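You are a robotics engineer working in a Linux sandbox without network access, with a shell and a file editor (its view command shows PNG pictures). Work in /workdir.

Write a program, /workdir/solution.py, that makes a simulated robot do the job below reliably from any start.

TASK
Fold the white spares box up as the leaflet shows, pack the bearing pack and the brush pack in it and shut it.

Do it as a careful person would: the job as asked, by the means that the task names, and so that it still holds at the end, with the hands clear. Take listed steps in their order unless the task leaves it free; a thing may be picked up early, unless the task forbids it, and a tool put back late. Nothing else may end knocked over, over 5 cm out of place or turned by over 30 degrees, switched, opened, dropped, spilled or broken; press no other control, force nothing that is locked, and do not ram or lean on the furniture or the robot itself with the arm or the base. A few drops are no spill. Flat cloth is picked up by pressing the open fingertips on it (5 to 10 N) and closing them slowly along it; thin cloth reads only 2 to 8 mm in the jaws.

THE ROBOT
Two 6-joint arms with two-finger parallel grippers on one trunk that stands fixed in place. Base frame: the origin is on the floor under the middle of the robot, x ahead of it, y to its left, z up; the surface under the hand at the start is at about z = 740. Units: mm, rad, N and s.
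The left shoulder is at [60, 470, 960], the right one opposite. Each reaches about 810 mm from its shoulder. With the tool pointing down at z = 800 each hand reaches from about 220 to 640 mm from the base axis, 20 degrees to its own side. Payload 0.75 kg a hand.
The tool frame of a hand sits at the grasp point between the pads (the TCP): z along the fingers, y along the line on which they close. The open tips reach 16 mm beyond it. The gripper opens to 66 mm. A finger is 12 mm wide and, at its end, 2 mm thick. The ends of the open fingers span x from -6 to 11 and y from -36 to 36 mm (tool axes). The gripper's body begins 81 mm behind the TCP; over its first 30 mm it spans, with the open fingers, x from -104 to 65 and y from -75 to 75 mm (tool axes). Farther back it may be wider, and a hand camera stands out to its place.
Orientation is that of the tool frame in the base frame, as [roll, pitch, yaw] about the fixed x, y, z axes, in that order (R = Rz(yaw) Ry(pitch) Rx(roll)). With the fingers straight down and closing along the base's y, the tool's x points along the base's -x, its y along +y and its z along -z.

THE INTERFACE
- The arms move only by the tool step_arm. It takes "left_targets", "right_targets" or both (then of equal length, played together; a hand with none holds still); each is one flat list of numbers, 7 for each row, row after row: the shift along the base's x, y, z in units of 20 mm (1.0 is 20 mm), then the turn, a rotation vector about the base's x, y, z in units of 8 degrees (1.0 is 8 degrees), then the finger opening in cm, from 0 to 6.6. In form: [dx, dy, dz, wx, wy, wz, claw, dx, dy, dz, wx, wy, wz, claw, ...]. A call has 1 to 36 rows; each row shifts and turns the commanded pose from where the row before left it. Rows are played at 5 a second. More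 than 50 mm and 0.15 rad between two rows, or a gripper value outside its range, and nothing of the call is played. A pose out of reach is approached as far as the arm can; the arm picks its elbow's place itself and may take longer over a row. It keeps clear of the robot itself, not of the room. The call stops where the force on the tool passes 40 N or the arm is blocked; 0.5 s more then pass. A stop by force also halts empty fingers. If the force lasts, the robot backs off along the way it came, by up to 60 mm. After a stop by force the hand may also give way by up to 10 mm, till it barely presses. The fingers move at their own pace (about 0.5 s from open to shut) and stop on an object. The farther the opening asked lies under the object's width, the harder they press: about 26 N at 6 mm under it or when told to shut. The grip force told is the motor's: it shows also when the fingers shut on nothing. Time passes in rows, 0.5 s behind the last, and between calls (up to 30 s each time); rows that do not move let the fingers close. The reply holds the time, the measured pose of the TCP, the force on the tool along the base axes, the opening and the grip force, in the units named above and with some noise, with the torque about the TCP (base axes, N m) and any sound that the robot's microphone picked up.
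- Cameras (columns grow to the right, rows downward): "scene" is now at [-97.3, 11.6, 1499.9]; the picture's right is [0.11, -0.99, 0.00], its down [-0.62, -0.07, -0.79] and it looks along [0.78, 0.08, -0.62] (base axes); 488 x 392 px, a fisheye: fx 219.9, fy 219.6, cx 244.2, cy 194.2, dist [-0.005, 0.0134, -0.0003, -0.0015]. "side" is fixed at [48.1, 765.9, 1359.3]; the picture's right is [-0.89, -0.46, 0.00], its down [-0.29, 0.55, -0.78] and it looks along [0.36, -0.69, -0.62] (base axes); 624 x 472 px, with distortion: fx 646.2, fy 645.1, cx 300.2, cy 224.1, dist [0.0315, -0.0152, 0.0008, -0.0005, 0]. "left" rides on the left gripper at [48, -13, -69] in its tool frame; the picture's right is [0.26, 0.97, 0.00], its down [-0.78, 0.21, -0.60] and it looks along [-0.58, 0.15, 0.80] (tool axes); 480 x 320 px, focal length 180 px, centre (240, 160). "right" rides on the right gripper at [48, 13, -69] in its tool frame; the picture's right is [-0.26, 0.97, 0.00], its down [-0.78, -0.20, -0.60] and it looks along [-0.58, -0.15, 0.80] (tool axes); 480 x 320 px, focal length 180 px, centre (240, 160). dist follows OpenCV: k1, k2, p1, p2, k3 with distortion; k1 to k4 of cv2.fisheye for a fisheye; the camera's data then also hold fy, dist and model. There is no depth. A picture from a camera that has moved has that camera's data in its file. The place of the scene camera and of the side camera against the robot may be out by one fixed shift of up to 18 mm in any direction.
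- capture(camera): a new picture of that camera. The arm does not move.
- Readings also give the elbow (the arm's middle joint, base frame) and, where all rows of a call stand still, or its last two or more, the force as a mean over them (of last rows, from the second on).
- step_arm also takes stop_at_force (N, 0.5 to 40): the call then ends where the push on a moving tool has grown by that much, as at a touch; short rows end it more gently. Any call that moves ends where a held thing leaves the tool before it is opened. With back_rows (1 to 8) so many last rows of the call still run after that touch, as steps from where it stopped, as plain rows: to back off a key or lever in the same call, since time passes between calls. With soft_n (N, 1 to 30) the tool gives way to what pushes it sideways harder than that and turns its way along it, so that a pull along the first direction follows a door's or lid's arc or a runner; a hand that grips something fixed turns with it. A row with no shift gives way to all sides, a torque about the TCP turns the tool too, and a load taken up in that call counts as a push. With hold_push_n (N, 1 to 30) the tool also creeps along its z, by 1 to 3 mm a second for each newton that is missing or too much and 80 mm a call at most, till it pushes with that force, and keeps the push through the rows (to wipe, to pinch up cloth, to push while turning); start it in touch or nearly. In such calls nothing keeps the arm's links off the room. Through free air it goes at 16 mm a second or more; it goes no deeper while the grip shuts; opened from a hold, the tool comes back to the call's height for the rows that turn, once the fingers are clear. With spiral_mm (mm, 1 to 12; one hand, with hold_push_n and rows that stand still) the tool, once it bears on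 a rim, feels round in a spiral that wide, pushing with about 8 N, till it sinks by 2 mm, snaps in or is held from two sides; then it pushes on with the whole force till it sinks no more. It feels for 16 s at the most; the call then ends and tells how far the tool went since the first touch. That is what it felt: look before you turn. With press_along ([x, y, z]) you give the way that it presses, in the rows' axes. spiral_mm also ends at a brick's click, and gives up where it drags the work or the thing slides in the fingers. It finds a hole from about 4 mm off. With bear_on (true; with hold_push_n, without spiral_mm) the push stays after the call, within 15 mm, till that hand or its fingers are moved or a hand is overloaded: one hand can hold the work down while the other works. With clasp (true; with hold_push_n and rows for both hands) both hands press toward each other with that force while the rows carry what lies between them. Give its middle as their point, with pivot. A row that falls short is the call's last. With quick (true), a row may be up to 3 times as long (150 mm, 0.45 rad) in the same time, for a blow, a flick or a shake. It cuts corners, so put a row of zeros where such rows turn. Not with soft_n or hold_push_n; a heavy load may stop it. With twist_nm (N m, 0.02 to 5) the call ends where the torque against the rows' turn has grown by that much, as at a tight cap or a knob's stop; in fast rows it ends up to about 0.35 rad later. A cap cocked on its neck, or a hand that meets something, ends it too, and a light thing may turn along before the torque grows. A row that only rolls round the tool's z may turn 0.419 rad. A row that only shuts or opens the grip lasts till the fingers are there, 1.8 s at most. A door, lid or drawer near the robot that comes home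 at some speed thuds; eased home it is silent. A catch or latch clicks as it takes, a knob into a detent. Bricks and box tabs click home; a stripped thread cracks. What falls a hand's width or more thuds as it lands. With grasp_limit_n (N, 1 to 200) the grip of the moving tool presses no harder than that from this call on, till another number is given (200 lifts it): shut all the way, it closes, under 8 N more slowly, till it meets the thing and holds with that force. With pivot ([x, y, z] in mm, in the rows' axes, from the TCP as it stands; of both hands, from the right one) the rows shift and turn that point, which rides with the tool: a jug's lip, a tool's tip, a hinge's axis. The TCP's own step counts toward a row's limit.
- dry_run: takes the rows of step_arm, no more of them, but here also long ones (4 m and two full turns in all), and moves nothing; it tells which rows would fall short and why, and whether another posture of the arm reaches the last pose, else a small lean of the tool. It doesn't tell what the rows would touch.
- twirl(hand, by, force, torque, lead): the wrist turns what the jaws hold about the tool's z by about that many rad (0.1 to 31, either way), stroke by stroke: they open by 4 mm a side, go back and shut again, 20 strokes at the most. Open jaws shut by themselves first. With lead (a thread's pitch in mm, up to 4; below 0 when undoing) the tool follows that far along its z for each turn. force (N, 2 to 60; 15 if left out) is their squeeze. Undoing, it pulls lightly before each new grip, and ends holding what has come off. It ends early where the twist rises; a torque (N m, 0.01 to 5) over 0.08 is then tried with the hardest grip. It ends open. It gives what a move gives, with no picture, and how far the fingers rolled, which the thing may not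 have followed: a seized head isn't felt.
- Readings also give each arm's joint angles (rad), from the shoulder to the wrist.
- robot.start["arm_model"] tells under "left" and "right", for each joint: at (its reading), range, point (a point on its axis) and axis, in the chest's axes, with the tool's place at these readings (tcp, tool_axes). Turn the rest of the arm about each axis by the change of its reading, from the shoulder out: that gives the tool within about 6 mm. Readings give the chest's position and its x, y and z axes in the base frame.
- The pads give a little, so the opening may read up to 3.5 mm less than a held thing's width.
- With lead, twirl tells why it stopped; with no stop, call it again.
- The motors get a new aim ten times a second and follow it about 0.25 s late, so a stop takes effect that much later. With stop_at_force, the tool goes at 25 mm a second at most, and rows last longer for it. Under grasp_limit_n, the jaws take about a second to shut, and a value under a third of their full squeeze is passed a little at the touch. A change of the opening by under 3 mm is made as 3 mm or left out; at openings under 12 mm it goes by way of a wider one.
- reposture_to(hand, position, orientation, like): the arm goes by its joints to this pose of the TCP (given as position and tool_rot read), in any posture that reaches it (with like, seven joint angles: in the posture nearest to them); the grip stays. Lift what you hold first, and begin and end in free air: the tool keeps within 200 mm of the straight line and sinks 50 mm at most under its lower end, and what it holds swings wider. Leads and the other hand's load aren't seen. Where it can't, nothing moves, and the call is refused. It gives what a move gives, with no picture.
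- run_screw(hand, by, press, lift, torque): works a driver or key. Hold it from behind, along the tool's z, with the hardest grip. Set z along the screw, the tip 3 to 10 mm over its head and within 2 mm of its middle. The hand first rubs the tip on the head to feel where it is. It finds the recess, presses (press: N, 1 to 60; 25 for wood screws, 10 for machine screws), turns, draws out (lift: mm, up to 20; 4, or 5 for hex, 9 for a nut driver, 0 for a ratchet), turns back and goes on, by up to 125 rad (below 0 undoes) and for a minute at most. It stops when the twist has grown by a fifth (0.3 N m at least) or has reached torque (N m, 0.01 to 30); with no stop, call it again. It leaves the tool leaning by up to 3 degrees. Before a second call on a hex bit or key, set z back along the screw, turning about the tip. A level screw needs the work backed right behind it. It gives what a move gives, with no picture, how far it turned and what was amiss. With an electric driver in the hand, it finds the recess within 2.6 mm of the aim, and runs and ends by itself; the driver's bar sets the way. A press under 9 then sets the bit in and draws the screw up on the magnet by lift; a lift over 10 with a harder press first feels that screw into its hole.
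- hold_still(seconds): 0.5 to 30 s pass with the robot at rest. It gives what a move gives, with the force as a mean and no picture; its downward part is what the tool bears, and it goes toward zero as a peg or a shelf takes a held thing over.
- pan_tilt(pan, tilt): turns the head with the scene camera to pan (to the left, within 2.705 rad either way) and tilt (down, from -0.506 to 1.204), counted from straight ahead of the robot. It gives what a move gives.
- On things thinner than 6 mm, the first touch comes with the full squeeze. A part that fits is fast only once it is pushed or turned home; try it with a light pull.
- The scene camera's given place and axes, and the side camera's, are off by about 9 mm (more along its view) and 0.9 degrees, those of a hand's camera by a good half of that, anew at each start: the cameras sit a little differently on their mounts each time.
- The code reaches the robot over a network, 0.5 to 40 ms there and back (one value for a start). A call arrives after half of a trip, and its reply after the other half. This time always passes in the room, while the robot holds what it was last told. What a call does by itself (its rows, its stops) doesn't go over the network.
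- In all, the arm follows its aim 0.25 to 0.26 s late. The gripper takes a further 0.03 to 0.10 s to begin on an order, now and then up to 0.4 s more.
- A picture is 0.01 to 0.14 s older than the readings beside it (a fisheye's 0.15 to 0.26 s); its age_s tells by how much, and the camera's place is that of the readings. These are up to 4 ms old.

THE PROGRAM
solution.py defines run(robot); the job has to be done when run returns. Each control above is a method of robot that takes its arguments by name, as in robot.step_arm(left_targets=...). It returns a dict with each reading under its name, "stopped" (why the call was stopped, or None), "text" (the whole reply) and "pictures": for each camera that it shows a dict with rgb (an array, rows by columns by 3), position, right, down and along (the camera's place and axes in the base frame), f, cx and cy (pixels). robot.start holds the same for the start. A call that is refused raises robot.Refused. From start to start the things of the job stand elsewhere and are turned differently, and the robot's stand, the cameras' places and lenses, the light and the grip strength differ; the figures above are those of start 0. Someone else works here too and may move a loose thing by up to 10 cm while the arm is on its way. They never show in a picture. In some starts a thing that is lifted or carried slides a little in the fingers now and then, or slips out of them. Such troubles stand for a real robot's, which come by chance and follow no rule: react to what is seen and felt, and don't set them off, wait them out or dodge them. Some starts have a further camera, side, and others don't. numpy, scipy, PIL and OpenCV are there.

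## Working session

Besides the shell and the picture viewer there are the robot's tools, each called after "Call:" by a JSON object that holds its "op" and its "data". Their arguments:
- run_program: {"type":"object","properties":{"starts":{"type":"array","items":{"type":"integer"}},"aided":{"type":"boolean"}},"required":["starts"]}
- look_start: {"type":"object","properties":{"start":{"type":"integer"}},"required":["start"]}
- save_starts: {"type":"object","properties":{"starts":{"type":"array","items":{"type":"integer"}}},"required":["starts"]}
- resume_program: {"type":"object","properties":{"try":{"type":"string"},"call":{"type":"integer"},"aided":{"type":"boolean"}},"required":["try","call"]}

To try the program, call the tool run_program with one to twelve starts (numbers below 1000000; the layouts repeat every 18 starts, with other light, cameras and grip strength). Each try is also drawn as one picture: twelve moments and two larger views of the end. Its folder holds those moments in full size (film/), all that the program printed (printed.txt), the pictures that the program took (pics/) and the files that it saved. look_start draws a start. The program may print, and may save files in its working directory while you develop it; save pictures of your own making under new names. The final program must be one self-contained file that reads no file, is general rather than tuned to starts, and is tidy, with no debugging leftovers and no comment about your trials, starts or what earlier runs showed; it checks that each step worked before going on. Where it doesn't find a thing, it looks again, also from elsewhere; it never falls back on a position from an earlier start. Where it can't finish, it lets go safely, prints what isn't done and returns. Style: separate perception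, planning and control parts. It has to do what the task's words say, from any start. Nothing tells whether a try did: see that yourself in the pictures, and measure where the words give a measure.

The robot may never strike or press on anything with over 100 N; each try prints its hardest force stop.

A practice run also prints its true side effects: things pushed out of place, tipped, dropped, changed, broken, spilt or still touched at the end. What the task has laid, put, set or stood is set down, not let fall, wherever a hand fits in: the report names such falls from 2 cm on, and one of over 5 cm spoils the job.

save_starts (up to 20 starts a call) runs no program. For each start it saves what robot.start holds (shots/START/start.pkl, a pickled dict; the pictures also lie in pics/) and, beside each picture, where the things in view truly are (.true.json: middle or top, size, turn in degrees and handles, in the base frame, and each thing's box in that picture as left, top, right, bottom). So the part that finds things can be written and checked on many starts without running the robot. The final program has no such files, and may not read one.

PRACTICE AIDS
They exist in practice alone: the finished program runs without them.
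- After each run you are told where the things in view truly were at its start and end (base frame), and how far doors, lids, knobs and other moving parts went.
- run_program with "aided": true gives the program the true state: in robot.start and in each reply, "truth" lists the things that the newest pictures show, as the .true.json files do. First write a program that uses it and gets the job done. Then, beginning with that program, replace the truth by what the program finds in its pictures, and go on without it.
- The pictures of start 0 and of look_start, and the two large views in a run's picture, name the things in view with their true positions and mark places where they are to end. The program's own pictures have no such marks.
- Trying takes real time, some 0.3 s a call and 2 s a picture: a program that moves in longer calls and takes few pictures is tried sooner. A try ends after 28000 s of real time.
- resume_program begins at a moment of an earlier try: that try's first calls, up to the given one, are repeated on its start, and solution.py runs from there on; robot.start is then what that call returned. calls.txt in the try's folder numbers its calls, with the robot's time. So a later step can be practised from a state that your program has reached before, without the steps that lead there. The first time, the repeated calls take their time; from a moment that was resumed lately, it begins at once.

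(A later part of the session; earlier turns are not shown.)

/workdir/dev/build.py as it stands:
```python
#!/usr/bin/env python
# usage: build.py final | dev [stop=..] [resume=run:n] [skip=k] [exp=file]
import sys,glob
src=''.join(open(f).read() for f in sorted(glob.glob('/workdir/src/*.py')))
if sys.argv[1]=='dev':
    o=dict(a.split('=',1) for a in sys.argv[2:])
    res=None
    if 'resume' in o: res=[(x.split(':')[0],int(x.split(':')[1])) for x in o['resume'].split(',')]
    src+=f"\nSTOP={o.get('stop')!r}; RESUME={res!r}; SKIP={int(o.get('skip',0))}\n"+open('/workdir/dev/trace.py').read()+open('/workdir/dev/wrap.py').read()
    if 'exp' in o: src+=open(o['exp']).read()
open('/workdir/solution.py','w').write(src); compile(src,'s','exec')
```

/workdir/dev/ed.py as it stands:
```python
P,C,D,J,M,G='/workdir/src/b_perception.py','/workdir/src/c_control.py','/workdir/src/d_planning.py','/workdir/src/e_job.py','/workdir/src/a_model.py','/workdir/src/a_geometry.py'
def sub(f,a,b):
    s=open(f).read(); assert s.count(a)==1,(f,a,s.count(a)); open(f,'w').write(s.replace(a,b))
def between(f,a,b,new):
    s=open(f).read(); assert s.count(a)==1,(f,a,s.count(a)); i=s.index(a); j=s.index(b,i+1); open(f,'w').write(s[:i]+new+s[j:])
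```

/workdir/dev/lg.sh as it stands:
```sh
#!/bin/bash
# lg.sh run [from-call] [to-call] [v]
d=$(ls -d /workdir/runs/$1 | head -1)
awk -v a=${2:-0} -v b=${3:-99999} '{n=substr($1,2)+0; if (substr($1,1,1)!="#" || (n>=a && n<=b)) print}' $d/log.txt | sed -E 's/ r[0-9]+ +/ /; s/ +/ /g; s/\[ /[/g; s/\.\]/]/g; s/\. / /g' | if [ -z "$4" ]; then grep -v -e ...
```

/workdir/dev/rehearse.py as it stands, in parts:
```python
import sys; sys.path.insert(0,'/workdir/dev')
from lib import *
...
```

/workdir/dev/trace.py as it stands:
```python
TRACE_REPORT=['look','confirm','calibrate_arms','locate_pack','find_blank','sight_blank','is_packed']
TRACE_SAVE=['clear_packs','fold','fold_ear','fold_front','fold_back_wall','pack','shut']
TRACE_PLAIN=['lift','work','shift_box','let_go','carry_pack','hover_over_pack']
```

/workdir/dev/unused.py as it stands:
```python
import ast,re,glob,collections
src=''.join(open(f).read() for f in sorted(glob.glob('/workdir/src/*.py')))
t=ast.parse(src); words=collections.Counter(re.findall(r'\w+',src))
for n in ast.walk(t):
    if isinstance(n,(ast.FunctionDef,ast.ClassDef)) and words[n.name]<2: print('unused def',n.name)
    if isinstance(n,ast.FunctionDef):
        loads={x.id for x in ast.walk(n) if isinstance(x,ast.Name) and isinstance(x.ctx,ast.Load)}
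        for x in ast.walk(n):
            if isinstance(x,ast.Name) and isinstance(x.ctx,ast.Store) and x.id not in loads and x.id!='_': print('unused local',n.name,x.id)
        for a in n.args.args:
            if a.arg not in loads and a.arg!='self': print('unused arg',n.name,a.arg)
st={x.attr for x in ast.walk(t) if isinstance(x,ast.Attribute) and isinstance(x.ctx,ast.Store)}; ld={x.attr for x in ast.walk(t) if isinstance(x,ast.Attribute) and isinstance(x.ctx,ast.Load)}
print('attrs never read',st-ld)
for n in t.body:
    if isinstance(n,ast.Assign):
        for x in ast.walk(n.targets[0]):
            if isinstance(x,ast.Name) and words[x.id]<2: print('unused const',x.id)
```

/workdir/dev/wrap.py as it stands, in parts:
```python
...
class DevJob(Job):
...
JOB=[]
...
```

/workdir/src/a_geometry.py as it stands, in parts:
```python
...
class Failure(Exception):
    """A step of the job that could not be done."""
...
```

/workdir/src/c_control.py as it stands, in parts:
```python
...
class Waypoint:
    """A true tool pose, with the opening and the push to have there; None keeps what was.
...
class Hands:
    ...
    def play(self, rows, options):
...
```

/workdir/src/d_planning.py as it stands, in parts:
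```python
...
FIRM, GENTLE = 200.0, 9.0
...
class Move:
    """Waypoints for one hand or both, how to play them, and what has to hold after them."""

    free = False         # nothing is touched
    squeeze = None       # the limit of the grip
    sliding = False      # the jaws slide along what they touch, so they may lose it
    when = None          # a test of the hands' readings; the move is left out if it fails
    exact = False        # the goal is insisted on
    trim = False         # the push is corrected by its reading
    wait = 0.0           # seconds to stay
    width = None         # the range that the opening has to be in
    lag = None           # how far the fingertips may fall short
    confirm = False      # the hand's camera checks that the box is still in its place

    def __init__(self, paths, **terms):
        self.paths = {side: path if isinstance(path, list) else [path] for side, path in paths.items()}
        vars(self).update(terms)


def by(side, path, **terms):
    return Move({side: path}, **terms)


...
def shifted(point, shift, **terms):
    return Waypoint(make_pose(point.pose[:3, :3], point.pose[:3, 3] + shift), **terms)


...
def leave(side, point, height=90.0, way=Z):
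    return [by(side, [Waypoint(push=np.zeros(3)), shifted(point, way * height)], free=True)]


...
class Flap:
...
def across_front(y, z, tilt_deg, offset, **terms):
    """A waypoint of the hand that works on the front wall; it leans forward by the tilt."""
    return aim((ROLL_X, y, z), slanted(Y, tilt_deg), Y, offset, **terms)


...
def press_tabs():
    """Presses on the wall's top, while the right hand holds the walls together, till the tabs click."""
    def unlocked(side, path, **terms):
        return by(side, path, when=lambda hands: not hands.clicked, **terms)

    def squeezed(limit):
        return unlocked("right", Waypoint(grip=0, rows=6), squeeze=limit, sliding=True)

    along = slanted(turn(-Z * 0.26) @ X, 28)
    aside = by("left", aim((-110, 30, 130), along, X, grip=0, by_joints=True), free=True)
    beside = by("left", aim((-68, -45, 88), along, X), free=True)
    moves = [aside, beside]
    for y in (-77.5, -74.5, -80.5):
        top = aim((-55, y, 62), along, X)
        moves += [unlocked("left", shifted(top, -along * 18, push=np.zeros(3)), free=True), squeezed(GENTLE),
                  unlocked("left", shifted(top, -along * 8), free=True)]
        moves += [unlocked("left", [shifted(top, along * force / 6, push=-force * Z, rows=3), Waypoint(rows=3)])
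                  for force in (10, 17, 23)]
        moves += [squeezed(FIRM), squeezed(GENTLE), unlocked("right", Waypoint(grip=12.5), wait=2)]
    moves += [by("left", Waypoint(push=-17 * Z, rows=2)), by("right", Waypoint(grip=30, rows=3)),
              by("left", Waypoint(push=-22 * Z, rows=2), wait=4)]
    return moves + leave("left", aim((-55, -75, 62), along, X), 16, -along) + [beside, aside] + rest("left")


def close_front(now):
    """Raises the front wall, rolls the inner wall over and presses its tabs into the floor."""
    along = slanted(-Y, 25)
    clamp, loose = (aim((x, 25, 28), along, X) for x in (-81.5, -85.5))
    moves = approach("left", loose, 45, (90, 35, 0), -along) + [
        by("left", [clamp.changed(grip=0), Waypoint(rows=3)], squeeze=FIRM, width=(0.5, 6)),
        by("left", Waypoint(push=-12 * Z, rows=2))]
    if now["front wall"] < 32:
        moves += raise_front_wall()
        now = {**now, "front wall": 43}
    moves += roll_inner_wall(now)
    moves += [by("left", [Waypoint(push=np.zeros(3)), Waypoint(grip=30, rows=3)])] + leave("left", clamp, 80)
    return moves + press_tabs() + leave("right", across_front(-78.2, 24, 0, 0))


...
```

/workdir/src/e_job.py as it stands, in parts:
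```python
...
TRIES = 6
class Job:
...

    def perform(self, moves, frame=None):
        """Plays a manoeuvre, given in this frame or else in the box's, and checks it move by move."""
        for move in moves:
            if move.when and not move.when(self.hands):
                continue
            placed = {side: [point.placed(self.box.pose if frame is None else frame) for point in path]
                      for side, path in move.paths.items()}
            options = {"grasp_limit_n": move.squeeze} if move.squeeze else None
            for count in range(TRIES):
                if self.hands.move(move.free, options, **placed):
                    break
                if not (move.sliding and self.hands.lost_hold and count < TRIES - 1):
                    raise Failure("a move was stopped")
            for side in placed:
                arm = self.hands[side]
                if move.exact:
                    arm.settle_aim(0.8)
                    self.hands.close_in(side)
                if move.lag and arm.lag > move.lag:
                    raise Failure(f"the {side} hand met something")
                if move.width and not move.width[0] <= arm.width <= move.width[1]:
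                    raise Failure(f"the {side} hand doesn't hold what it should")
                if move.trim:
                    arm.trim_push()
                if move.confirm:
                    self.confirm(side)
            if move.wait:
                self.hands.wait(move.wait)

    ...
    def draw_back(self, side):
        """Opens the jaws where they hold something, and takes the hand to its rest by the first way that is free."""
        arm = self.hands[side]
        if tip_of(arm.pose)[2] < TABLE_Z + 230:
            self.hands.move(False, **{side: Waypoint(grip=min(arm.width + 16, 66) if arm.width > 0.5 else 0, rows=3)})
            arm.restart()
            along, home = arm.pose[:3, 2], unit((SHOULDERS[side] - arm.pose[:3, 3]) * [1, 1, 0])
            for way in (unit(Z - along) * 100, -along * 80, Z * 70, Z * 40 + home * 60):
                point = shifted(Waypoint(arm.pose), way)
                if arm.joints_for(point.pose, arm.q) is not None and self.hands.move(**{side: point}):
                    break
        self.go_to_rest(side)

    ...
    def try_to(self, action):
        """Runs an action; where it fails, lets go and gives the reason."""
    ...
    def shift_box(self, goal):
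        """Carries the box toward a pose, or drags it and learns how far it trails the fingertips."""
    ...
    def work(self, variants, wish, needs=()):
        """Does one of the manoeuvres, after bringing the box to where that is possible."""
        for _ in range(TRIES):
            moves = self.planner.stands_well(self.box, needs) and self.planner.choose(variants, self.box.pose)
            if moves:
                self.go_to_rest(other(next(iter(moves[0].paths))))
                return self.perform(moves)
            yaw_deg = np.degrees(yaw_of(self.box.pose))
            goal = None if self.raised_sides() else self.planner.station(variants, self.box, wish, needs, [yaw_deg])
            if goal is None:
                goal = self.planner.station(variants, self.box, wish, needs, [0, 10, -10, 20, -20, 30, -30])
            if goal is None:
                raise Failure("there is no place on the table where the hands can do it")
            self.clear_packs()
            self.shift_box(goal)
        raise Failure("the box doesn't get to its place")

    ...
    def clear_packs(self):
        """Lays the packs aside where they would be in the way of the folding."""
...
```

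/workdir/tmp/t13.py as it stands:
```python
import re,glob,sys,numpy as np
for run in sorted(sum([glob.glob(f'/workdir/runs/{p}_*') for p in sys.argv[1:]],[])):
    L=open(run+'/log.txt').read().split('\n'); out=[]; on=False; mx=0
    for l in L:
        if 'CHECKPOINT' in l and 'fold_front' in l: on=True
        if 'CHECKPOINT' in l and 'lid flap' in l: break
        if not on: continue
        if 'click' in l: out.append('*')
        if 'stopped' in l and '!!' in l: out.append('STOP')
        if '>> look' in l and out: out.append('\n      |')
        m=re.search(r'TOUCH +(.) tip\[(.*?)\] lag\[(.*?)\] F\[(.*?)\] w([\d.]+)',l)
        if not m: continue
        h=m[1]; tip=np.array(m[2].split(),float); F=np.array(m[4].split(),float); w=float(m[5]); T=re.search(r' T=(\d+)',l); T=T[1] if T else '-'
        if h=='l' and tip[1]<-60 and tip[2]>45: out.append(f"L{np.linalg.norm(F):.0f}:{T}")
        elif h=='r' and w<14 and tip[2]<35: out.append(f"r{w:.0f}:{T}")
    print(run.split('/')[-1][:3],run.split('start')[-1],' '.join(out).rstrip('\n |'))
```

```bash
cd /workdir && bash dev/lg.sh 054_start121 320 420 v | grep -v " fit " | cut -c1-260 | head -120
```

```text
#320 t626 CHECKPOINT fold_front call 320
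#320 t626 -- work 
#321 t627 CHECKPOINT clear_packs call 321
#322 t633 free l tip[-104 373.2 243.9] lag[-0.6 1 1.5] F[4 -2 1] w65.9 | 
#323 t633 >> locate_pack bearing pack cpu0.1 -> (319.5,-376.6,740.0,1.7) (403.0,27.6,741.5,-0.1) err [-5.9 1.4 1.5 0.6] I=23/23 L=85/85 LF=88/89 LB=88/90 R=84/84 RF=88/88 RB=89/91
#324 t633 >> locate_pack brush pack cpu0.1 -> (460.9,-376.5,740.0,-1.1) (403.0,27.6,741.5,-0.1) err [-5.9 1.4 1.5 0.6] I=23/23 L=85/85 LF=88/89 LB=88/90 R=84/84 RF=88/88 RB=89/91
#324 t633 -- shift_box 
#325 t636 free l tip[-81.7 0.2 111.1] lag[2.3 0.2 1.1] F[-4 5 -0] w41.4 | 
#326 t636 >> confirm left cpu0.1 (404.4,29.8,741.5,-0.4) err [-4.4 3.6 1.5 0.3] I=23/23 L=85/85 LF=88/89 LB=88/90 R=84/84 RF=88/88 RB=89/91
#327 t638 free l tip[-84.1 1 30.4] lag[-0.2 1 0.4] F[-0 -2 1] w41.4 | 
#328 t639 TOUCH l tip[-81.6 -0.2 29.2] lag[-0.1 -0.2 -0.8] F[-4 5 1] w2.1 | L=90 I=23 LB=90 LF=89 T=1 RF=88 R=84 RB=91 
#329 t640 TOUCH l tip[-99.9 -18.8 31.3] lag[-0.5 -1.1 0.3] F[-2 7 1] w2.1 | L=89 I=23 LB=90 LF=89 T=1 RF=88 R=84 RB=91 
#330 t642 TOUCH l tip[-99.8 -19.8 31.3] lag[-0.4 -2.1 1.3] F[-1 4 2] w34.1 | L=85 I=23 LB=90 LF=89 T=1 RF=88 R=84 RB=91 
#331 t643 free l tip[-100.9 -19.8 107.9] lag[-1.5 -2.1 -2.1] F[-2 -0 -3] w34.1 | 
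#332 t647 free l tip[-88.1 387.8 243 ] lag[0.9 0.7 0.6] F[4 -1 2] w34.1 | 
#333 t650 free r tip[-84 -72.9 188.6] lag[-1.3 -0.8 -4.2] F[-1 -4 1] w65.9 | 
#334 t650 >> look cpu0.3 (385.8,9.7,741.5,-0.3) err [-5.6 4.1 1.5 0.7] I=25/23 L=85/85 LF=88/89 LB=90/90 R=84/84 RF=88/88 RB=90/91
#335 t653 free r tip[-84.9 -412.3 243.2] lag[-1.4 -2.1 0.8] F[4 3 1] w65.9 | 
#336 t657 free l tip[-86 63.2 109.3] lag[-0.5 0.2 -0.3] F[-3 4 1] w46.1 | 
#337 t657 >> confirm left cpu0.1 (387.3,12.0,741.5,0.1) err [-4.1 6.4 1.5 1.1] I=25/23 L=85/85 LF=88/89 LB=90/90 R=84/84 RF=88/88 RB=90/91
#338 t658 free l tip[-85.5 41 61 ] lag[-0 1.2 1.3] F[-2 3 1] w46.1 | 
#339 t659 free l tip[-85.9 24.5 28.3] lag[-0.4 -0.5 0.3] F[-3 4 1] w46.1 | 
#340 t661 TOUCH l tip[-82 23.5 28.3] lag[-0.5 -1.5 0.3] F[-4 6 2] w2.1 | L=89 I=23 LB=90 LF=89 T=1 RF=88 R=84 RB=91 
#341 t662 TOUCH l tip[-81.5 23.4 27.8] lag[-0 -1.6 -0.2] F[-5 4 17] w1.9 | L=90 I=23 LB=90 LF=89 T=1 RF=88 R=84 RB=91 
#342 t664 free r tip[43.7 -188.9 116.1] lag[1.7 0.8 0.3] F[-4 -2 1] w65.9 | 
#343 t664 >> confirm right cpu0.1 (386.6,9.8,741.5,-0.6) err [-5 4.4 1.5 0.5] I=25/23 L=85/90 LF=88/89 LB=90/90 R=84/84 RF=88/88 RB=90/91
#344 t666 free r tip[40 -187.8 54.7] lag[-2 1.9 -0.2] F[1 0 1] w65.9 | 
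#345 t666 free r tip[42 -188.2 35.1] lag[-0 1.5 0.3] F[-4 -1 2] w65.9 | 
#346 t667 free r tip[43.6 -177.5 30.8] lag[1.6 -0.8 -0 ] F[-3 -2 2] w65.9 | 
#347 t672 TOUCH r tip[46.2 -61.1 65.7] lag[4.2 -4.8 1.2] F[-5 -7 2] w65.9 | L=90 I=24 LB=90 LF=89 F=74 T=2 RF=88 R=84 RB=91 
#349 t679 TOUCH r tip[41.8 -102.3 65.1] lag[-0.2 0 0.6] F[5 3 -2] w65.9 | L=90 I=24 LB=90 LF=89 F=41 T=2 RF=88 R=84 RB=91 
#350 t682 free r tip[40.4 -147.9 135.1] lag[-1.6 -0.6 0.6] F[4 3 -2] w65.9 | 
#351 t684 free r tip[41.9 -217 72 ] lag[-0.1 0.2 -0.2] F[1 0 1] w47.8 | 
#352 t685 free r tip[43.1 -175.5 51.5] lag[1.1 -1.2 0.8] F[-3 -2 2] w47.8 | 
#353 t691 TOUCH r tip[43.9 -65.6 67.9] lag[1.9 1.5 3.4] F[0 -2 -0] w56.5 | L=90 I=42 LB=90 LF=90 F=90 T=11 RF=91 R=84 RB=91 
#354 t693 TOUCH r tip[44.3 -62.4 46.5] lag[2.3 0.4 -0.1] F[-3 -3 3] w50.2 | L=90 I=93 LB=90 LF=90 F=90 T=14 RF=90 R=84 RB=91 
#355 t694 TOUCH r tip[44.1 -65 34.4] lag[2.1 3.3 2.6] F[-3 -0 13] w37.3 | L=90 I=118 LB=90 LF=90 F=90 T=20 RF=90 R=84 RB=91 
#356 t696 TOUCH r tip[40.5 -67.9 22.1] lag[-1.5 4.7 -4 ] F[0 -0 5] w30.4 | L=90 I=117 LB=90 LF=90 F=90 T=37 RF=90 R=86 RB=91 
#357 t698 TOUCH r tip[35.9 -72.4 21 ] lag[-6.1 4.6 -7 ] F[6 11 -3] w26.6 | L=90 I=121 LB=90 LF=90 F=90 T=37 RF=90 R=87 RB=91 
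#358 t699 TOUCH r tip[35.9 -73.2 22.9] lag[-6.1 3.8 -5.1] F[4 9 0] w19.4 | L=91 I=124 LB=90 LF=90 F=90 T=39 RF=90 R=87 RB=91 
#359 t701 TOUCH r tip[37.2 -75.8 23.2] lag[-4.8 2.4 -2.8] F[4 7 -2] w12.6 | L=91 I=124 LB=90 LF=90 F=90 T=49 RF=90 R=87 RB=91 
#360 t704 TOUCH r tip[37.8 -76.4 24.3] lag[-4.2 1.8 -1.7] F[3 6 -2] w10.2 | L=91 I=122 LB=90 B=1 LF=90 F=90 T=55 RF=90 R=88 RB=91 
#361 t705 TOUCH l tip[-80.2 25.9 23.2] lag[0.9 -0.4 -4.8] F[-2 4 -0] w30.1 | L=91 I=121 LB=90 LF=90 F=90 T=57 RF=90 R=88 RB=91 
#362 t707 free l tip[-80.1 23.7 108.7] lag[1.4 -1.3 0.7] F[-0 -0 -4] w30.1 | 
#363 t709 free l tip[-109.1 25.8 133 ] lag[0.9 -4.2 3 ] F[1 -4 -1] w0.0 | 
#364 t711 free l tip[-69.4 -40.9 84.1] lag[-1.4 4.1 -3.9] F[-2 6 0] w0.0 | 
#365 t712 free l tip[-63.3 -73.3 78.5] lag[-0.1 2 0.6] F[-2 7 0] w0.0 | 
#366 t713 TOUCH r tip[41.5 -77.9 26.4] lag[-0.5 0.3 0.4] F[3 3 -2] w8.6 | L=91 I=120 LB=90 LF=90 F=90 T=60 RF=90 R=88 RB=91 
#367 t714 free l tip[-58.8 -77.1 69.5] lag[-0.2 -0.6 0.4] F[-2 8 2] w0.0 | 
#368 t716 TOUCH l tip[-56.5 -79.2 59 ] lag[-2.3 -1.5 -1.5] F[-6 9 14] w0.0 | L=91 I=119 LB=90 B=-2 LF=90 F=90 T=61 RF=90 R=88 RB=91 LW=1 
#369 t718 TOUCH l tip[-55.7 -79.9 58.8] lag[-2 -2 -0.7] F[-4 5 22] w0.0 | L=91 I=118 LB=90 B=-2 LF=90 F=90 T=61 RF=90 R=88 RB=91 LW=1 
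#370 t720 TOUCH l tip[-55.5 -80.4 58.3] lag[-2.3 -2.4 -0.3] F[-5 10 26] w0.0 | L=91 I=114 LB=90 B=-2 LF=90 F=90 T=65 RF=90 R=88 RB=91 LW=1 
#371 t721 TOUCH r tip[43.5 -79.9 27.3] lag[1.5 -1.7 1.3] F[-0 -1 -6] w8.3 | L=91 I=114 LB=90 B=-2 LF=90 F=90 T=66 RF=90 R=88 RB=91 LW=1 
#372 t723 TOUCH r tip[43.6 -79.9 27.5] lag[1.6 -1.7 1.5] F[-0 -1 -5] w9.0 | L=91 I=110 LB=90 B=-2 LF=90 F=90 T=70 RF=90 R=88 RB=91 LW=1 
#373 t724 !! stopped in row 1 (left hand): the force on the tool passed its limit at 40 N (the readings are from after the stop); the commanded pose is now the measured one
#373 t724 TOUCH r tip[42.9 -79.2 27.7] lag[0 0 0] F[-3 -4 1] w13.8 | L=88 I=106 LB=90 LF=90 F=90 T=65 RF=90 R=88 RB=91 LW=1 STOPPED
#373 t724 FAIL in work : a move was stopped
#373 t724 -- let_go 
#374 t726 TOUCH l tip[-52.1 -78.4 58.7] lag[1.2 -0.5 0.1] F[4 -9 4] w0.0 r tip[43.1 -79.5 28.5] lag[0.2 -0.3 0.8] F[-2 -2 2] w13.3 | L=88 I=109 LB=90 LF=90 F=90 T=64 RF=90 R=88 RB=91 LW=1 
#375 t727 TOUCH l tip[-52.1 -78.3 58.7] lag[1.2 -0.4 0.1] F[4 -8 3] w0.0 | L=88 I=110 LB=90 LF=90 F=90 T=64 RF=90 R=88 RB=91 LW=1 
#376 t728 free l tip[-80 -71.8 147.5] lag[-4.6 0.1 -8.2] F[-0 0 -3] w0.0 | 
#377 t732 free l tip[-93.3 388.4 240.9] lag[-2.7 -0.9 -1.5] F[3 -1 1] w0.0 | 
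#378 t734 TOUCH r tip[43.6 -78.2 28 ] lag[0.6 1 0.4] F[3 4 1] w27.8 | L=88 I=99 LB=90 LF=89 F=88 T=52 RF=89 R=88 RB=91 LW=1 
#379 t735 free r tip[41.5 -82.1 121.5] lag[-1.7 -3.3 -6.5] F[0 -1 -2] w27.8 | 
#380 t738 !! heard: thud
#380 t738 free r tip[-80.2 -411.6 242.2] lag[2.2 -1 -0.2] F[5 1 2] w27.0 | 
#381 t741 free r tip[-68.1 -103.8 213.1] lag[-1.3 -0.2 -3.5] F[-3 -5 -1] w65.9 | 
#383 t755 free r tip[-83.9 -409.2 244.7] lag[-1.5 1.4 2.2] F[4 1 1] w65.9 | 
#385 t774 free r tip[-56.9 -110 261.8] lag[-0.9 -0 1.2] F[3 3 2] w65.9 | 
#387 t793 free r tip[11.1 -104.1 238.9] lag[1 -1.2 -3.6] F[-3 -2 -3] w65.9 | 
#388 t798 free l tip[-88.7 82.7 190.9] lag[-1 1.1 0.7] F[-6 9 -1] w65.9 | 
#389 t798 >> look cpu63.4 (319.3,-296.6,741.5,-16.7) err [1.1 6.6 1.5 1.2] F=57/52 T=0/38 I=98/72 L=80/85 LF=88/88 LB=85/89 R=82/84 RF=88/88 RB=91/90
#390 t828 free l tip[-219.8 662.8 240.9] lag[-1.1 1.2 -1.6] F[6 -0 2] w65.9 | 
#391 t829 free r tip[-70.1 -78.4 236.8] lag[2.1 -0.3 2 ] F[3 1 2] w65.9 | 
#393 t837 free r tip[4.4 -99 240.7] lag[-1.4 0.5 -1.8] F[-3 -1 -2] w65.9 | 
#394 t842 free l tip[-87.7 107.8 211.5] lag[0.1 2.1 1.7] F[-4 8 -1] w65.9 | 
#395 t842 >> look cpu17.7 (320.0,-302.5,741.5,-15.8) err [1.8 0.7 1.5 2.1] F=60/52 T=0/38 I=96/72 L=80/85 LF=88/88 LB=81/89 R=79/84 RF=88/88 RB=88/90
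#395 t842 -- work 
#396 t854 CHECKPOINT clear_packs call 396
#397 t859 free l tip[-208 668.5 239.9] lag[1.9 -2.2 -2.5] F[5 -0 0] w65.9 | 
#399 t863 free r tip[38.7 13.1 237.6] lag[0.8 -0.1 -0.9] F[-3 -3 -1] w65.9 | 
#401 t864 free r tip[-2 156.6 239.8] lag[0.9 -1 1.4] F[-2 -5 -2] w65.9 | 
#403 t866 free r tip[-44.5 301.2 242.1] lag[-0.9 -0.8 3.6] F[-2 -10 -2] w65.9 | 
#404 t866 FAIL in locate_pack bearing pack : the bearing pack isn't to be seen
#404 t866 FAIL in clear_packs : the bearing pack isn't to be seen
#404 t866 FAIL in work : the bearing pack isn't to be seen
#404 t866 -- let_go 
#405 t868 TOUCH l tip[-210.8 670.5 241.4] lag[-0.8 -0.1 -1.1] F[4 -0 0] w65.9 r tip[-44.9 302 240.5] lag[-1.3 0.1 2 ] F[-1 -5 -2] w65.9 | L=85 I=72 LB=89 B=2 LF=88 F=52 T=38 RF=88 R=84 RB=90 LW=1 D=2 
#406 t872 free r tip[6.7 -97 242.4] lag[-0.6 2.3 -0 ] F[3 3 1] w65.9 | 
#407 t874 free r tip[-73.6 -74.4 235.4] lag[0.8 0.2 -0 ] F[1 2 2] w65.9 | 
#408 t874 >> look cpu6.0 (318.7,-302.2,741.5,-16.0) err [0.5 1 1.5 1.8] F=59/52 T=0/38 I=90/72 L=82/85 LF=88/88 LB=79/89 R=76/84 RF=88/88 RB=86/90
#409 t880 free r tip[-74.3 -75.3 236.6] lag[-0.6 0.3 0.5] F[4 2 2] w65.9 | 
#411 t888 free r tip[9.4 -98.4 237.6] lag[-1.6 0 -4.9] F[-3 -2 -2] w65.9 | 
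#412 t892 free l tip[-88.3 109.3 213.6] lag[-0.2 3.7 2.6] F[-5 8 -1] w65.9 | 
#413 t892 >> look cpu18.2 (316.9,-303.8,741.5,-16.1) err [-1.3 -0.6 1.5 1.8] F=62/52 T=0/38 I=94/72 L=81/85 LF=88/88 LB=77/89 R=77/84 RF=88/88 RB=86/90
#413 t892 -- work 
#414 t906 CHECKPOINT clear_packs call 414
#415 t910 free l tip[-208.9 669.3 242.6] lag[2 -2.3 0.1] F[4 -1 1] w65.9 | 
#417 t914 free r tip[41 14.7 237.5] lag[0.6 -0.8 -0.9] F[-3 -3 -2] w65.9 | 
#419 t916 free r tip[-2.5 158.1 240.1] lag[-1.4 -1.6 1.7] F[-2 -5 -1] w65.9 | 
```

```bash
cd /workdir && python tmp/t13.py 050 051 054 | cut -c1-420
```

```text
050 18 r13:51 r10:57 r9:60 L20:61 L27:62 L30:68 r8:68 r9:69 r13:70 r9:64 L20:65 L25:68 * L30:80 L29:80
050 25 r12:48 r9:59 L19:60 L27:61 L32:61 r8:62 r8:62 r12:69 r8:63 L18:63 L26:64 L33:66 r8:67 r8:68 r12:70 r8:64 L20:64 L24:65 L32:66 r8:68 r8:69 r12:70 L27:70 
      | 
      | r9:60 r9:60 r9:60 L17:61 L23:70 * L31:81 L28:81
050 26 r11:51 L20:59 L27:60 L33:61 r8:61 r8:62 r12:70 r9:63 L15:63 L21:65 * L31:80 L24:80
050 27 STOP r12:49 r10:57 L20:59 L25:60 L32:61 r8:61 r8:61 r12:70 r8:63 L16:64 L24:66 * L31:80 L26:80 STOP L2:80 L1:80 L4:80
050 29 r13:47 r8:59 L20:60 L26:61 L32:65 r9:68 r9:72 * r13:83 L25:85
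050 34 r12:50 r10:57 L19:60 L27:60 L32:61 r8:61 r8:62 r13:70 r8:63 L17:64 L23:65 L30:68 r9:70 r9:74 * r13:83 L27:84
050 37 L21:49 L23:54 L29:60 r9:61 r9:62 r13:69 r9:64 L20:64 L24:66 L29:72 r9:74 r9:75 * r13:84 L25:85
050 39 r12:50 L17:57 L25:60 L31:61 r8:61 r8:62 r12:69 r9:62 L18:63 L25:65 L30:68 r9:70 r9:72 * r13:83 L28:86
050 49 r11:52 r8:59 L21:60 L27:61 L32:62 r9:65 r9:67 r13:70 r8:62 L18:62 L23:63 L29:66 r9:68 r9:69 * r13:84 L27:84
050 53 r9:58 L19:60 L26:61 L29:68 r8:70 * r9:80 L29:80
051 25 r12:51 r9:59 L19:61 L26:61 L29:67 r8:74 * r9:80 L26:80 L27:85
051 26 r13:47 r9:59 L20:60 L26:62 L29:68 r8:69 r9:75 * r13:85 L21:90 L27:91
051 27 L18:49 L25:54 L30:60 r9:61 r9:62 r13:70 r8:60 L18:61 L25:61 L30:62 r8:63 r8:64 r13:70 r8:63 L20:64 L28:66 L32:67 r9:68 r9:69 * r13:82 L23:85 L27:86
051 40 L21:47 L23:51 L32:61 r8:60 r9:62 r14:72 STOP L2:64 L1:64 
      | 
      | r2:37 r2:37 
      | r8:60 r8:60 r8:60 L18:63 L25:65 L30:72 r8:77 * r9:80 L25:80 L25:82
051 41 
051 42 STOP STOP STOP r12:50 r10:55 r8:59 L17:60 L23:61 L28:63 r9:65 r9:67 r13:70 r9:63 r8:62 r8:62 r11:59 r9:60 L19:62 L24:64 L30:68 r8:73 r9:74 * r13:87 L21:90 L27:90
051 46 STOP STOP r11:52 r9:58 r8:59 L17:60 L24:61 L30:61 r8:62 r8:62 r12:69 r8:65 L17:65 L22:66 L28:67 r9:69 r9:71 * r13:87 L22:90 L26:90
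051 48 r10:56 L20:60 L27:60 L34:61 r8:62 r8:63 r13:69 r8:64 L21:64 L27:65 L32:67 r9:69 r9:71 * r13:87 L26:91 L28:91
051 53 r11:54 L18:60 L26:61 L31:61 r8:63 r9:64 r13:69 r8:60 L8:60 L18:60 L28:60 r8:61 r8:61 r13:58 r8:60 L19:61 L27:63 L30:67 r9:71 r9:77 * r13:87 L27:90 L27:90
051 55 STOP STOP r13:48 r10:55 r8:59 L20:60 L26:61 L32:62 r8:62 r8:63 r12:69 r9:64 L20:65 L23:67 * L31:81 L24:81 L24:82
054 110 STOP L21:43 L26:45 L31:61 r9:63 r9:66 STOP L1:62 L1:61 
      | 
      | r8:59 r8:60 r8:60 L22:62 L29:63 L34:65 r8:67 r8:68 * r13:90 L24:93 L29:94
054 114 r14:46 r9:57 L17:60 L23:61 L28:64 r9:66 r9:69 * r12:86 L21:90 L25:90
054 120 STOP STOP r14:45 r12:49 L20:57 L26:61 * L34:81 L29:81 L28:89
054 121 r13:49 r10:55 r9:60 L18:61 L23:61 L28:65 r8:66 r9:70 STOP r14:65 L11:64 L9:64
054 122 r12:50 r9:58 L14:60 L21:64 * L27:81 L24:81 L24:82
054 123 r11:53 L17:59 L25:60 L30:61 r9:61 r9:62 r13:70 r8:63 L19:63 L24:64 L30:65 r9:66 r9:67 r13:70 r9:61 L17:64 L24:65 L29:69 r9:74 r9:80 * r12:84 L23:90 L27:90
054 124 r9:59 L19:60 L25:61 L31:64 r9:68 r9:76 * r12:84 L22:91 L26:91
054 125 STOP r13:50 r11:54 r9:60 L19:61 L25:62 L27:70 r8:73 * r9:80 L26:80 L28:85
```

```bash
cd /workdir && cat > tmp/e55.py <<'EOF'
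import sys
sys.path.insert(0,'/workdir/dev')
from ed import *
sub(D,'''    when = None          # a test''','''    hard = False         # a hand presses so hard that the robot may cut the move short; that does no harm
    when = None          # a test''')
sub(D,'''        return unlocked("right", Waypoint(grip=0, rows=6), squeeze=limit, sliding=True)
''','''        return unlocked("right", Waypoint(grip=0, rows=6), squeeze=limit, sliding=True, hard=True)
''')
sub(D,'''        moves += [unlocked("left", [shifted(top, along * force / 6, push=-force * Z, rows=3), Waypoint(rows=3)])
                  for force in (10, 17, 23)]
        moves += [squeezed(FIRM), squeezed(GENTLE), unlocked("right", Waypoint(grip=12.5), wait=2)]
    moves += [by("left", Waypoint(push=-17 * Z, rows=2)), by("right", Waypoint(grip=30, rows=3)),
              by("left", Waypoint(push=-22 * Z, rows=2), wait=4)]
''','''        moves += [unlocked("left", [shifted(top, along * force / 6, push=-force * Z, rows=3), Waypoint(rows=3)],
                           hard=True) for force in (10, 17, 23)]
        moves += [squeezed(FIRM), squeezed(GENTLE), unlocked("right", Waypoint(grip=12.5), hard=True, wait=2)]
    moves += [by("left", Waypoint(push=-17 * Z, rows=2), hard=True), by("right", Waypoint(grip=30, rows=3), hard=True),
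              by("left", Waypoint(push=-22 * Z, rows=2), hard=True, wait=4)]
''')
sub(D,'''    return moves + press_tabs() + leave("right", across_front(-78.2, 24, 0, 0))
''','''    moves += press_tabs() + [by("right", Waypoint(grip=66, rows=3))]
    return moves + leave("right", across_front(-78.2, 24, 0, 0))
''')
sub(J,'''    def perform(self, moves, frame=None):
        """Plays a manoeuvre, given in this frame or else in the box's, and checks it move by move."""
        for move in moves:
            if move.when and not move.when(self.hands):
                continue
            placed = {side: [point.placed(self.box.pose if frame is None else frame) for point in path]
                      for side, path in move.paths.items()}
            options = {"grasp_limit_n": move.squeeze} if move.squeeze else None
            for count in range(TRIES):
                if self.hands.move(move.free, options, **placed):
                    break
                if not (move.sliding and self.hands.lost_hold and count < TRIES - 1):
                    raise Failure("a move was stopped")
            for side in placed:
''','''    def play(self, move, frame):
        """Plays a move, given in this frame; where sliding jaws lose what they touch, it is taken up again."""
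        paths = {side: [point.placed(frame) for point in path] for side, path in move.paths.items()}
        options = {"grasp_limit_n": move.squeeze} if move.squeeze else None
        for _ in range(TRIES):
            if self.hands.move(move.free, options, **paths):
                return
            if not (move.sliding and self.hands.lost_hold):
                break
        if not move.hard:
            raise Failure("a move was stopped")

    def perform(self, moves, frame=None):
        """Plays a manoeuvre, given in this frame or else in the box's, and checks it move by move."""
        for move in moves:
            if move.when and not move.when(self.hands):
                continue
            self.play(move, self.box.pose if frame is None else frame)
            for side in move.paths:
''')
sub(J,'''            self.hands.move(False, **{side: Waypoint(grip=min(arm.width + 16, 66) if arm.width > 0.5 else 0, rows=3)})
''','''            opening = 66 if arm.width > 6 else arm.width + 16 if arm.width > 0.5 else 0
            self.hands.move(False, **{side: Waypoint(grip=opening, rows=3)})
''')
sub(J,'''            self.clear_packs()
            self.shift_box(goal)
''','''            self.try_to(self.clear_packs)
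            self.shift_box(goal)
''')
EOF
python tmp/e55.py && python dev/unused.py; awk 'length>120{print FILENAME": "FNR}' src/*.py; cat dev/reh.sh; bash dev/reh.sh 2>&1 | tail -20
```

```text
unused def __getitem__
unused arg attempt count
unused arg attempt count
unused arg attempt count
unused arg attempt count
unused arg attempt count
attrs never read set()
#!/bin/bash
cd /workdir; for i in "0 1 2" "3 4 5" "6 7 8" "9 10 11" "12 13 14" "15 16 17"; do OMP_NUM_THREADS=1 python dev/rehearse.py $i > "tmp/reh_${i%% *}.txt" 2>&1 & done; wait; for i in 0 3 6 9 12 15; do cat tmp/reh_$i.txt; done | grep -v '^ *$' | sed -E 's/,740.0//g; s/\.0//g' | cut -c1-330
8 (402,132,-1.3) near 240 right -544 far 604 The box is folded, packed and shut.
sim 983s cpu 4s be(0, 1)(320,-370,0) br(0, 1)(460,-370,0) [I^>385,-45,0] [RB>400,30,0] [F>385,10,0] [K>392,-130,0] [B>385,-30,0] be(0, 1)(385,-46,742.9,-0) br(8, 1)(385,9,742.9,-0)
9 (375,45,-5.5) near 228 right -548 far 620 The box is folded, packed and shut.
sim 994s cpu 4s be(0, 1)(320,-370,0) br(0, 1)(460,-370,0) [L^>400,85,-6] [I^>385,-45,0] [RB>400,30,0] [F>385,10,0] [K>392,-130,0] [B>385,-30,0] be(0, 1)(385,-46,742.9,0) br(8, 1)(385,9,742.9,0)
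10 (417,134,-23) near 240 right -552 far 656 The box is folded, packed and shut.
sim 1013s cpu 5s be(0, 1)(320,-370,0) br(0, 1)(460,-370,0) [L>445,175,-23] [R^>400,85,0] [I^>385,-45,0] [RB>400,30,0] [F>385,10,0] [K>392,-130,0] [B>385,-30,0] be(0, 1)(385,-46,742.9,-0) br(8, 1)(385,9,742.9,-0)
11 (442,63,-8.4) near 228 right -552 far 616 The box is folded, packed and shut.
sim 995s cpu 4s be(0, -1)(320,-370,0) br(0, 1)(460,-370,0) [R^>400,85,0] [I^>385,-45,0] [RB>400,30,0] [F>385,10,0] [K>392,-130,0] [B>385,-30,0] be(0, 1)(385,-46,742.9,0) br(8, 1)(385,9,742.9,0)
12 (424,135,26.6) near 236 right -556 far 624 The box is folded, packed and shut.
sim 998s cpu 5s br(0, 1)(320,-370,0) be(0, 1)(460,-370,0) [L>430,40,27] [I^>385,-45,0] [RB>400,30,0] [F>385,10,0] [K>392,-130,0] [B>385,-30,0] be(0, 1)(385,-46,742.9,-0) br(0, 1)(385,9,742.9,-0)
13 (391,78,-28.3) near 244 right -544 far 608 The box is folded, packed and shut.
sim 1015s cpu 5s be(0, 1)(320,-370,0) br(8, 1)(460,-370,0) [L>445,175,-28] [R^>400,85,0] [I^>385,-45,0] [RB>400,30,0] [F>385,10,0] [K>392,-130,0] [B>385,-30,0] be(0, 1)(385,-46,742.9,-0) br(8, 1)(385,9,742.9,-0)
14 (452,123,-3.7) near 240 right -552 far 668 The box is folded, packed and shut.
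sim 990s cpu 4s be(0, 1)(320,-370,0) br(0, 1)(460,-370,0) [R^>400,85,0] [I^>385,-45,0] [RB>400,30,0] [F>385,10,0] [K>392,-130,0] [B>385,-30,0] be(0, 1)(385,-46,742.9,-0) br(8, 1)(385,9,742.9,-0)
15 (443,40,-16.2) near 244 right -548 far 632 The box is folded, packed and shut.
sim 1023s cpu 5s be(0, 1)(320,-370,0) br(0, 1)(460,-370,0) [L^>400,85,-16] [L>445,160,-16] [R^>400,85,0] [I^>385,-45,0] [RB>400,30,0] [F>385,10,0] [K>392,-130,0] [B>385,-30,0] be(0, 1)(385,-46,742.9,-0) br(8, 1)(385,9,742.9,-0)
16 (426,77,8.4) near 240 right -560 far 576 The box is folded, packed and shut.
sim 977s cpu 4s be(0, 1)(320,-370,0) br(0, 1)(460,-370,0) [I^>385,-45,0] [RB>400,30,0] [F>385,10,0] [K>392,-130,0] [B>385,-30,0] be(0, 1)(385,-46,742.9,-0) br(8, 1)(385,9,742.9,-0)
17 (420,94,-3.5) near 292 right -552 far 652 The box is folded, packed and shut.
sim 1005s cpu 4s be(0, 1)(362,-370,0) br(8, 1)(502,-370,0) [I^>385,-45,0] [RB>400,30,0] [F>400,-5,0] [K>392,-130,0] [LW^>422,-115,0] [B>385,-30,0] be(0, 1)(385,-46,742.9,0) br(8, 1)(385,9,742.9,0)
```

```bash
cd /workdir && python dev/build.py dev resume=054_start121:320 skip=2 "stop=fold lid flap" && tail -c 300 solution.py
```

```text
min(RESUME,key=lambda c:abs(clock(*c)-robot.start['clock'])))
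    try:
        if 'experiment' in globals(): experiment(job)
        else: job.do_all()
    except Stop: job.log('STOP')
    except Exception: job.log(traceback.format_exc()[-1500:]); print('EXC')
    job.report('end')
    job.finish()
```

Call:
{"op": "resume_program", "data": {"try": "runs/054_start121", "call": 320, "aided": true}}

```text
start 121: the program ran to its end; ended at 749 s after 71 calls; force stops 0; side effects: none; picture: runs/055_start121/film.png
truly, at the start (base frame, mm): white spares box middle [391.0, 78.0, 741.0], turned -28.0 degrees; bearing pack middle [336.0, -176.0, 748.0], turned 31.0 degrees; white spares box inside top [392.0, 79.0, 743.0], turned -28.0 degrees; brush pack middle [547.0, -171.0, 748.0], turned 20.0 degrees; white spares box left side middle [295.0, 130.0, 741.0], turned to -0.0 degrees (shut 90.0, open 0.0); white spares box inner wall middle [310.0, -72.0, 742.0], turned to 0.0 degrees (shut 90.0, open 0.0); white spares box left back ear middle [346.0, 224.0, 741.0], turned to 0.0 degrees (shut 90.0, open 0.0); white spares box back wall middle [443.0, 174.0, 741.0], turned to 0.0 degrees (shut 90.0, open 0.0); white spares box left front ear middle [244.0, 35.0, 742.0], turned to -0.0 degrees (shut 90.0, open 0.0); white spares box front wall middle [339.0, -18.0, 742.0], turned to 0.0 degrees (shut 90.0, open 0.0); white spares box wall top middle [325.0, -46.0, 742.0], turned to 0.0 degrees (shut 90.0, open 0.0); white spares box right front ear middle [436.0, -69.0, 742.0], turned to 0.0 degrees (shut 90.0, open 0.0); white spares box right side middle [487.0, 26.0, 741.0], turned to 0.0 degrees (shut 90.0, open 0.0); white spares box right back ear middle [538.0, 121.0, 741.0], turned to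 0.0 degrees (shut 90.0, open 0.0); white spares box left lid wing middle [408.0, 315.0, 741.0], turned to 0.0 degrees (shut 90.0, open 0.0); white spares box lid middle [492.0, 266.0, 741.0], turned to 0.0 degrees (shut 90.0, open 0.0)
truly, at the end (base frame, mm): white spares box middle [395.0, -1.0, 742.0], turned -1.0 degrees; bearing pack middle [319.0, -375.0, 748.0], turned -1.0 degrees; white spares box inside top [395.0, 1.0, 743.0], turned -1.0 degrees; brush pack middle [457.0, -376.0, 748.0], turned -1.0 degrees; white spares box wall top middle [393.0, -79.0, 797.0], turned to 89.4 degrees (shut 90.0, open 0.0); white spares box left front ear middle [341.0, -78.0, 769.0], turned to 89.6 degrees (shut 90.0, open 0.0); white spares box left side middle [313.0, 0.0, 769.0], turned to 89.6 degrees (shut 90.0, open 0.0); white spares box inner wall middle [394.0, -76.0, 769.0], turned to 89.9 degrees (shut 90.0, open 0.0); white spares box front wall middle [393.0, -83.0, 769.0], turned to 89.5 degrees (shut 90.0, open 0.0); white spares box right front ear middle [446.0, -80.0, 769.0], turned to 89.6 degrees (shut 90.0, open 0.0); white spares box left back ear middle [344.0, 78.0, 769.0], turned to 89.8 degrees (shut 90.0, open 0.0); white spares box right side middle [477.0, -2.0, 769.0], turned to 89.2 degrees (shut 90.0, open 0.0); white spares box right back ear middle [448.0, 76.0, 769.0], turned to 90.8 degrees (shut 90.0, open 0.0); white spares box back wall middle [396.0, 108.0, 742.0], turned to -0.0 degrees (shut 90.0, open 0.0); white spares box lid flap middle [400.0, 312.0, 742.0], turned to 0.0 degrees (shut 90.0, open 0.0); white spares box left lid wing middle [300.0, 217.0, 742.0], turned to 0.6 degrees (shut 90.0, open 0.0)
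truly, parts that move: white spares box left side turns from 90 (shut) to 0 (open) degrees: -0 at the start, -0 to 142.5 on the way, 89.6 at the end; white spares box inner wall turns from 90 (shut) to 0 (open) degrees: 0 at the start, -0.1 to 124.5 on the way, 89.9 at the end; white spares box left back ear turns from 90 (shut) to 0 (open) degrees: 0 at the start, -17.3 to 151.6 on the way, 89.8 at the end; white spares box back wall turns from 90 (shut) to 0 (open) degrees: 0 at the start, -1.4 to 0.8 on the way, -0 at the end; white spares box left front ear turns from 90 (shut) to 0 (open) degrees: -0 at the start, -17.3 to 150.1 on the way, 89.6 at the end; white spares box front wall turns from 90 (shut) to 0 (open) degrees: 0 at the start, -0.2 to 90.5 on the way, 89.5 at the end; white spares box wall top turns from 90 (shut) to 0 (open) degrees: 0 at the start, 0 to 90.5 on the way, 89.4 at the end; white spares box right front ear turns from 90 (shut) to 0 (open) degrees: 0 at the start, -12.5 to 148.9 on the way, 89.6 at the end
```

```bash
cd /workdir && cat > tmp/x56.py <<'EOF'

_pt=press_tabs
_count=[0]
def press_tabs():
    moves=_pt()
    if JOB and getattr(JOB[0],'round',0)==0:
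        # first round: end with a failure while the jaws hold the unlatched roll
        cut=moves[:8]+[by("right", Waypoint(grip=12.5), width=(0,1))]
        return cut
    for m in moves:
        for p in m.paths.get('left',[]):
            if p.push is not None and p.push[2]<-20: p.push=p.push*1.5
    return moves
_lg=DevJob.let_go
def _let(s):
    s.round=1
    _lg(s)
DevJob.let_go=_let
EOF
python dev/build.py dev resume=054_start121:320 skip=2 "stop=fold lid flap" exp=tmp/x56.py
```

```text
(no output)
```

Call:
{"op": "resume_program", "data": {"try": "runs/054_start121", "call": 320, "aided": true}}

```text
start 121: the program ran to its end; ended at 860 s after 113 calls; force stops 0; side effects: none; picture: runs/056_start121/film.png
truly, at the start (base frame, mm): white spares box middle [391.0, 78.0, 741.0], turned -28.0 degrees; bearing pack middle [336.0, -176.0, 748.0], turned 31.0 degrees; white spares box inside top [392.0, 79.0, 743.0], turned -28.0 degrees; brush pack middle [547.0, -171.0, 748.0], turned 20.0 degrees; white spares box left side middle [295.0, 130.0, 741.0], turned to -0.0 degrees (shut 90.0, open 0.0); white spares box inner wall middle [310.0, -72.0, 742.0], turned to 0.0 degrees (shut 90.0, open 0.0); white spares box left back ear middle [346.0, 224.0, 741.0], turned to 0.0 degrees (shut 90.0, open 0.0); white spares box back wall middle [443.0, 174.0, 741.0], turned to 0.0 degrees (shut 90.0, open 0.0); white spares box left front ear middle [244.0, 35.0, 742.0], turned to -0.0 degrees (shut 90.0, open 0.0); white spares box front wall middle [339.0, -18.0, 742.0], turned to 0.0 degrees (shut 90.0, open 0.0); white spares box wall top middle [325.0, -46.0, 742.0], turned to 0.0 degrees (shut 90.0, open 0.0); white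 spares box right front ear middle [436.0, -69.0, 742.0], turned to 0.0 degrees (shut 90.0, open 0.0); white spares box right side middle [487.0, 26.0, 741.0], turned to 0.0 degrees (shut 90.0, open 0.0); white spares box right back ear middle [538.0, 121.0, 741.0], turned to 0.0 degrees (shut 90.0, open 0.0); white spares box left lid wing middle [408.0, 315.0, 741.0], turned to 0.0 degrees (shut 90.0, open 0.0); white spares box lid middle [492.0, 266.0, 741.0], turned to 0.0 degrees (shut 90.0, open 0.0)
truly, at the end (base frame, mm): white spares box middle [405.0, 17.0, 741.0], turned 0.0 degrees; bearing pack middle [319.0, -375.0, 748.0], turned -1.0 degrees; white spares box inside top [405.0, 18.0, 743.0], turned 0.0 degrees; brush pack middle [457.0, -376.0, 748.0], turned -1.0 degrees; white spares box wall top middle [405.0, -62.0, 796.0], turned to 93.6 degrees (shut 90.0, open 0.0); white spares box left front ear middle [353.0, -62.0, 769.0], turned to 89.6 degrees (shut 90.0, open 0.0); white spares box left side middle [323.0, 17.0, 769.0], turned to 90.4 degrees (shut 90.0, open 0.0); white spares box inner wall middle [405.0, -58.0, 769.0], turned to 85.6 degrees (shut 90.0, open 0.0); white spares box front wall middle [405.0, -65.0, 769.0], turned to 89.5 degrees (shut 90.0, open 0.0); white spares box right front ear middle [457.0, -62.0, 769.0], turned to 89.6 degrees (shut 90.0, open 0.0); white spares box left back ear middle [353.0, 95.0, 769.0], turned to 89.6 degrees (shut 90.0, open 0.0); white spares box right side middle [486.0, 17.0, 769.0], turned to 89.8 degrees (shut 90.0, open 0.0); white spares box right back ear middle [457.0, 95.0, 769.0], turned to 90.5 degrees (shut 90.0, open 0.0); white spares box back wall middle [405.0, 126.0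, 741.0], turned to 0.0 degrees (shut 90.0, open 0.0); white spares box lid flap middle [405.0, 329.0, 742.0], turned to 0.0 degrees (shut 90.0, open 0.0); white spares box left lid wing middle [306.0, 233.0, 742.0], turned to 0.8 degrees (shut 90.0, open 0.0)
truly, parts that move: white spares box left side turns from 90 (shut) to 0 (open) degrees: -0 at the start, -0 to 90.7 on the way, 90.4 at the end; white spares box inner wall turns from 90 (shut) to 0 (open) degrees: 0 at the start, 0 to 124.3 on the way, 85.6 at the end; white spares box left back ear turns from 90 (shut) to 0 (open) degrees: 0 at the start, 0 to 89.9 on the way, 89.6 at the end; white spares box back wall turns from 90 (shut) to 0 (open) degrees: 0 at the start, -1.6 to 0.5 on the way, 0 at the end; white spares box left front ear turns from 90 (shut) to 0 (open) degrees: -0 at the start, -0 to 90.1 on the way, 89.6 at the end; white spares box front wall turns from 90 (shut) to 0 (open) degrees: 0 at the start, 0 to 90.5 on the way, 89.5 at the end; white spares box wall top turns from 90 (shut) to 0 (open) degrees: 0 at the start, 0 to 94.9 on the way, 93.6 at the end; white spares box right front ear turns from 90 (shut) to 0 (open) degrees: 0 at the start, 0 to 91.1 on the way, 89.6 at the end
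```

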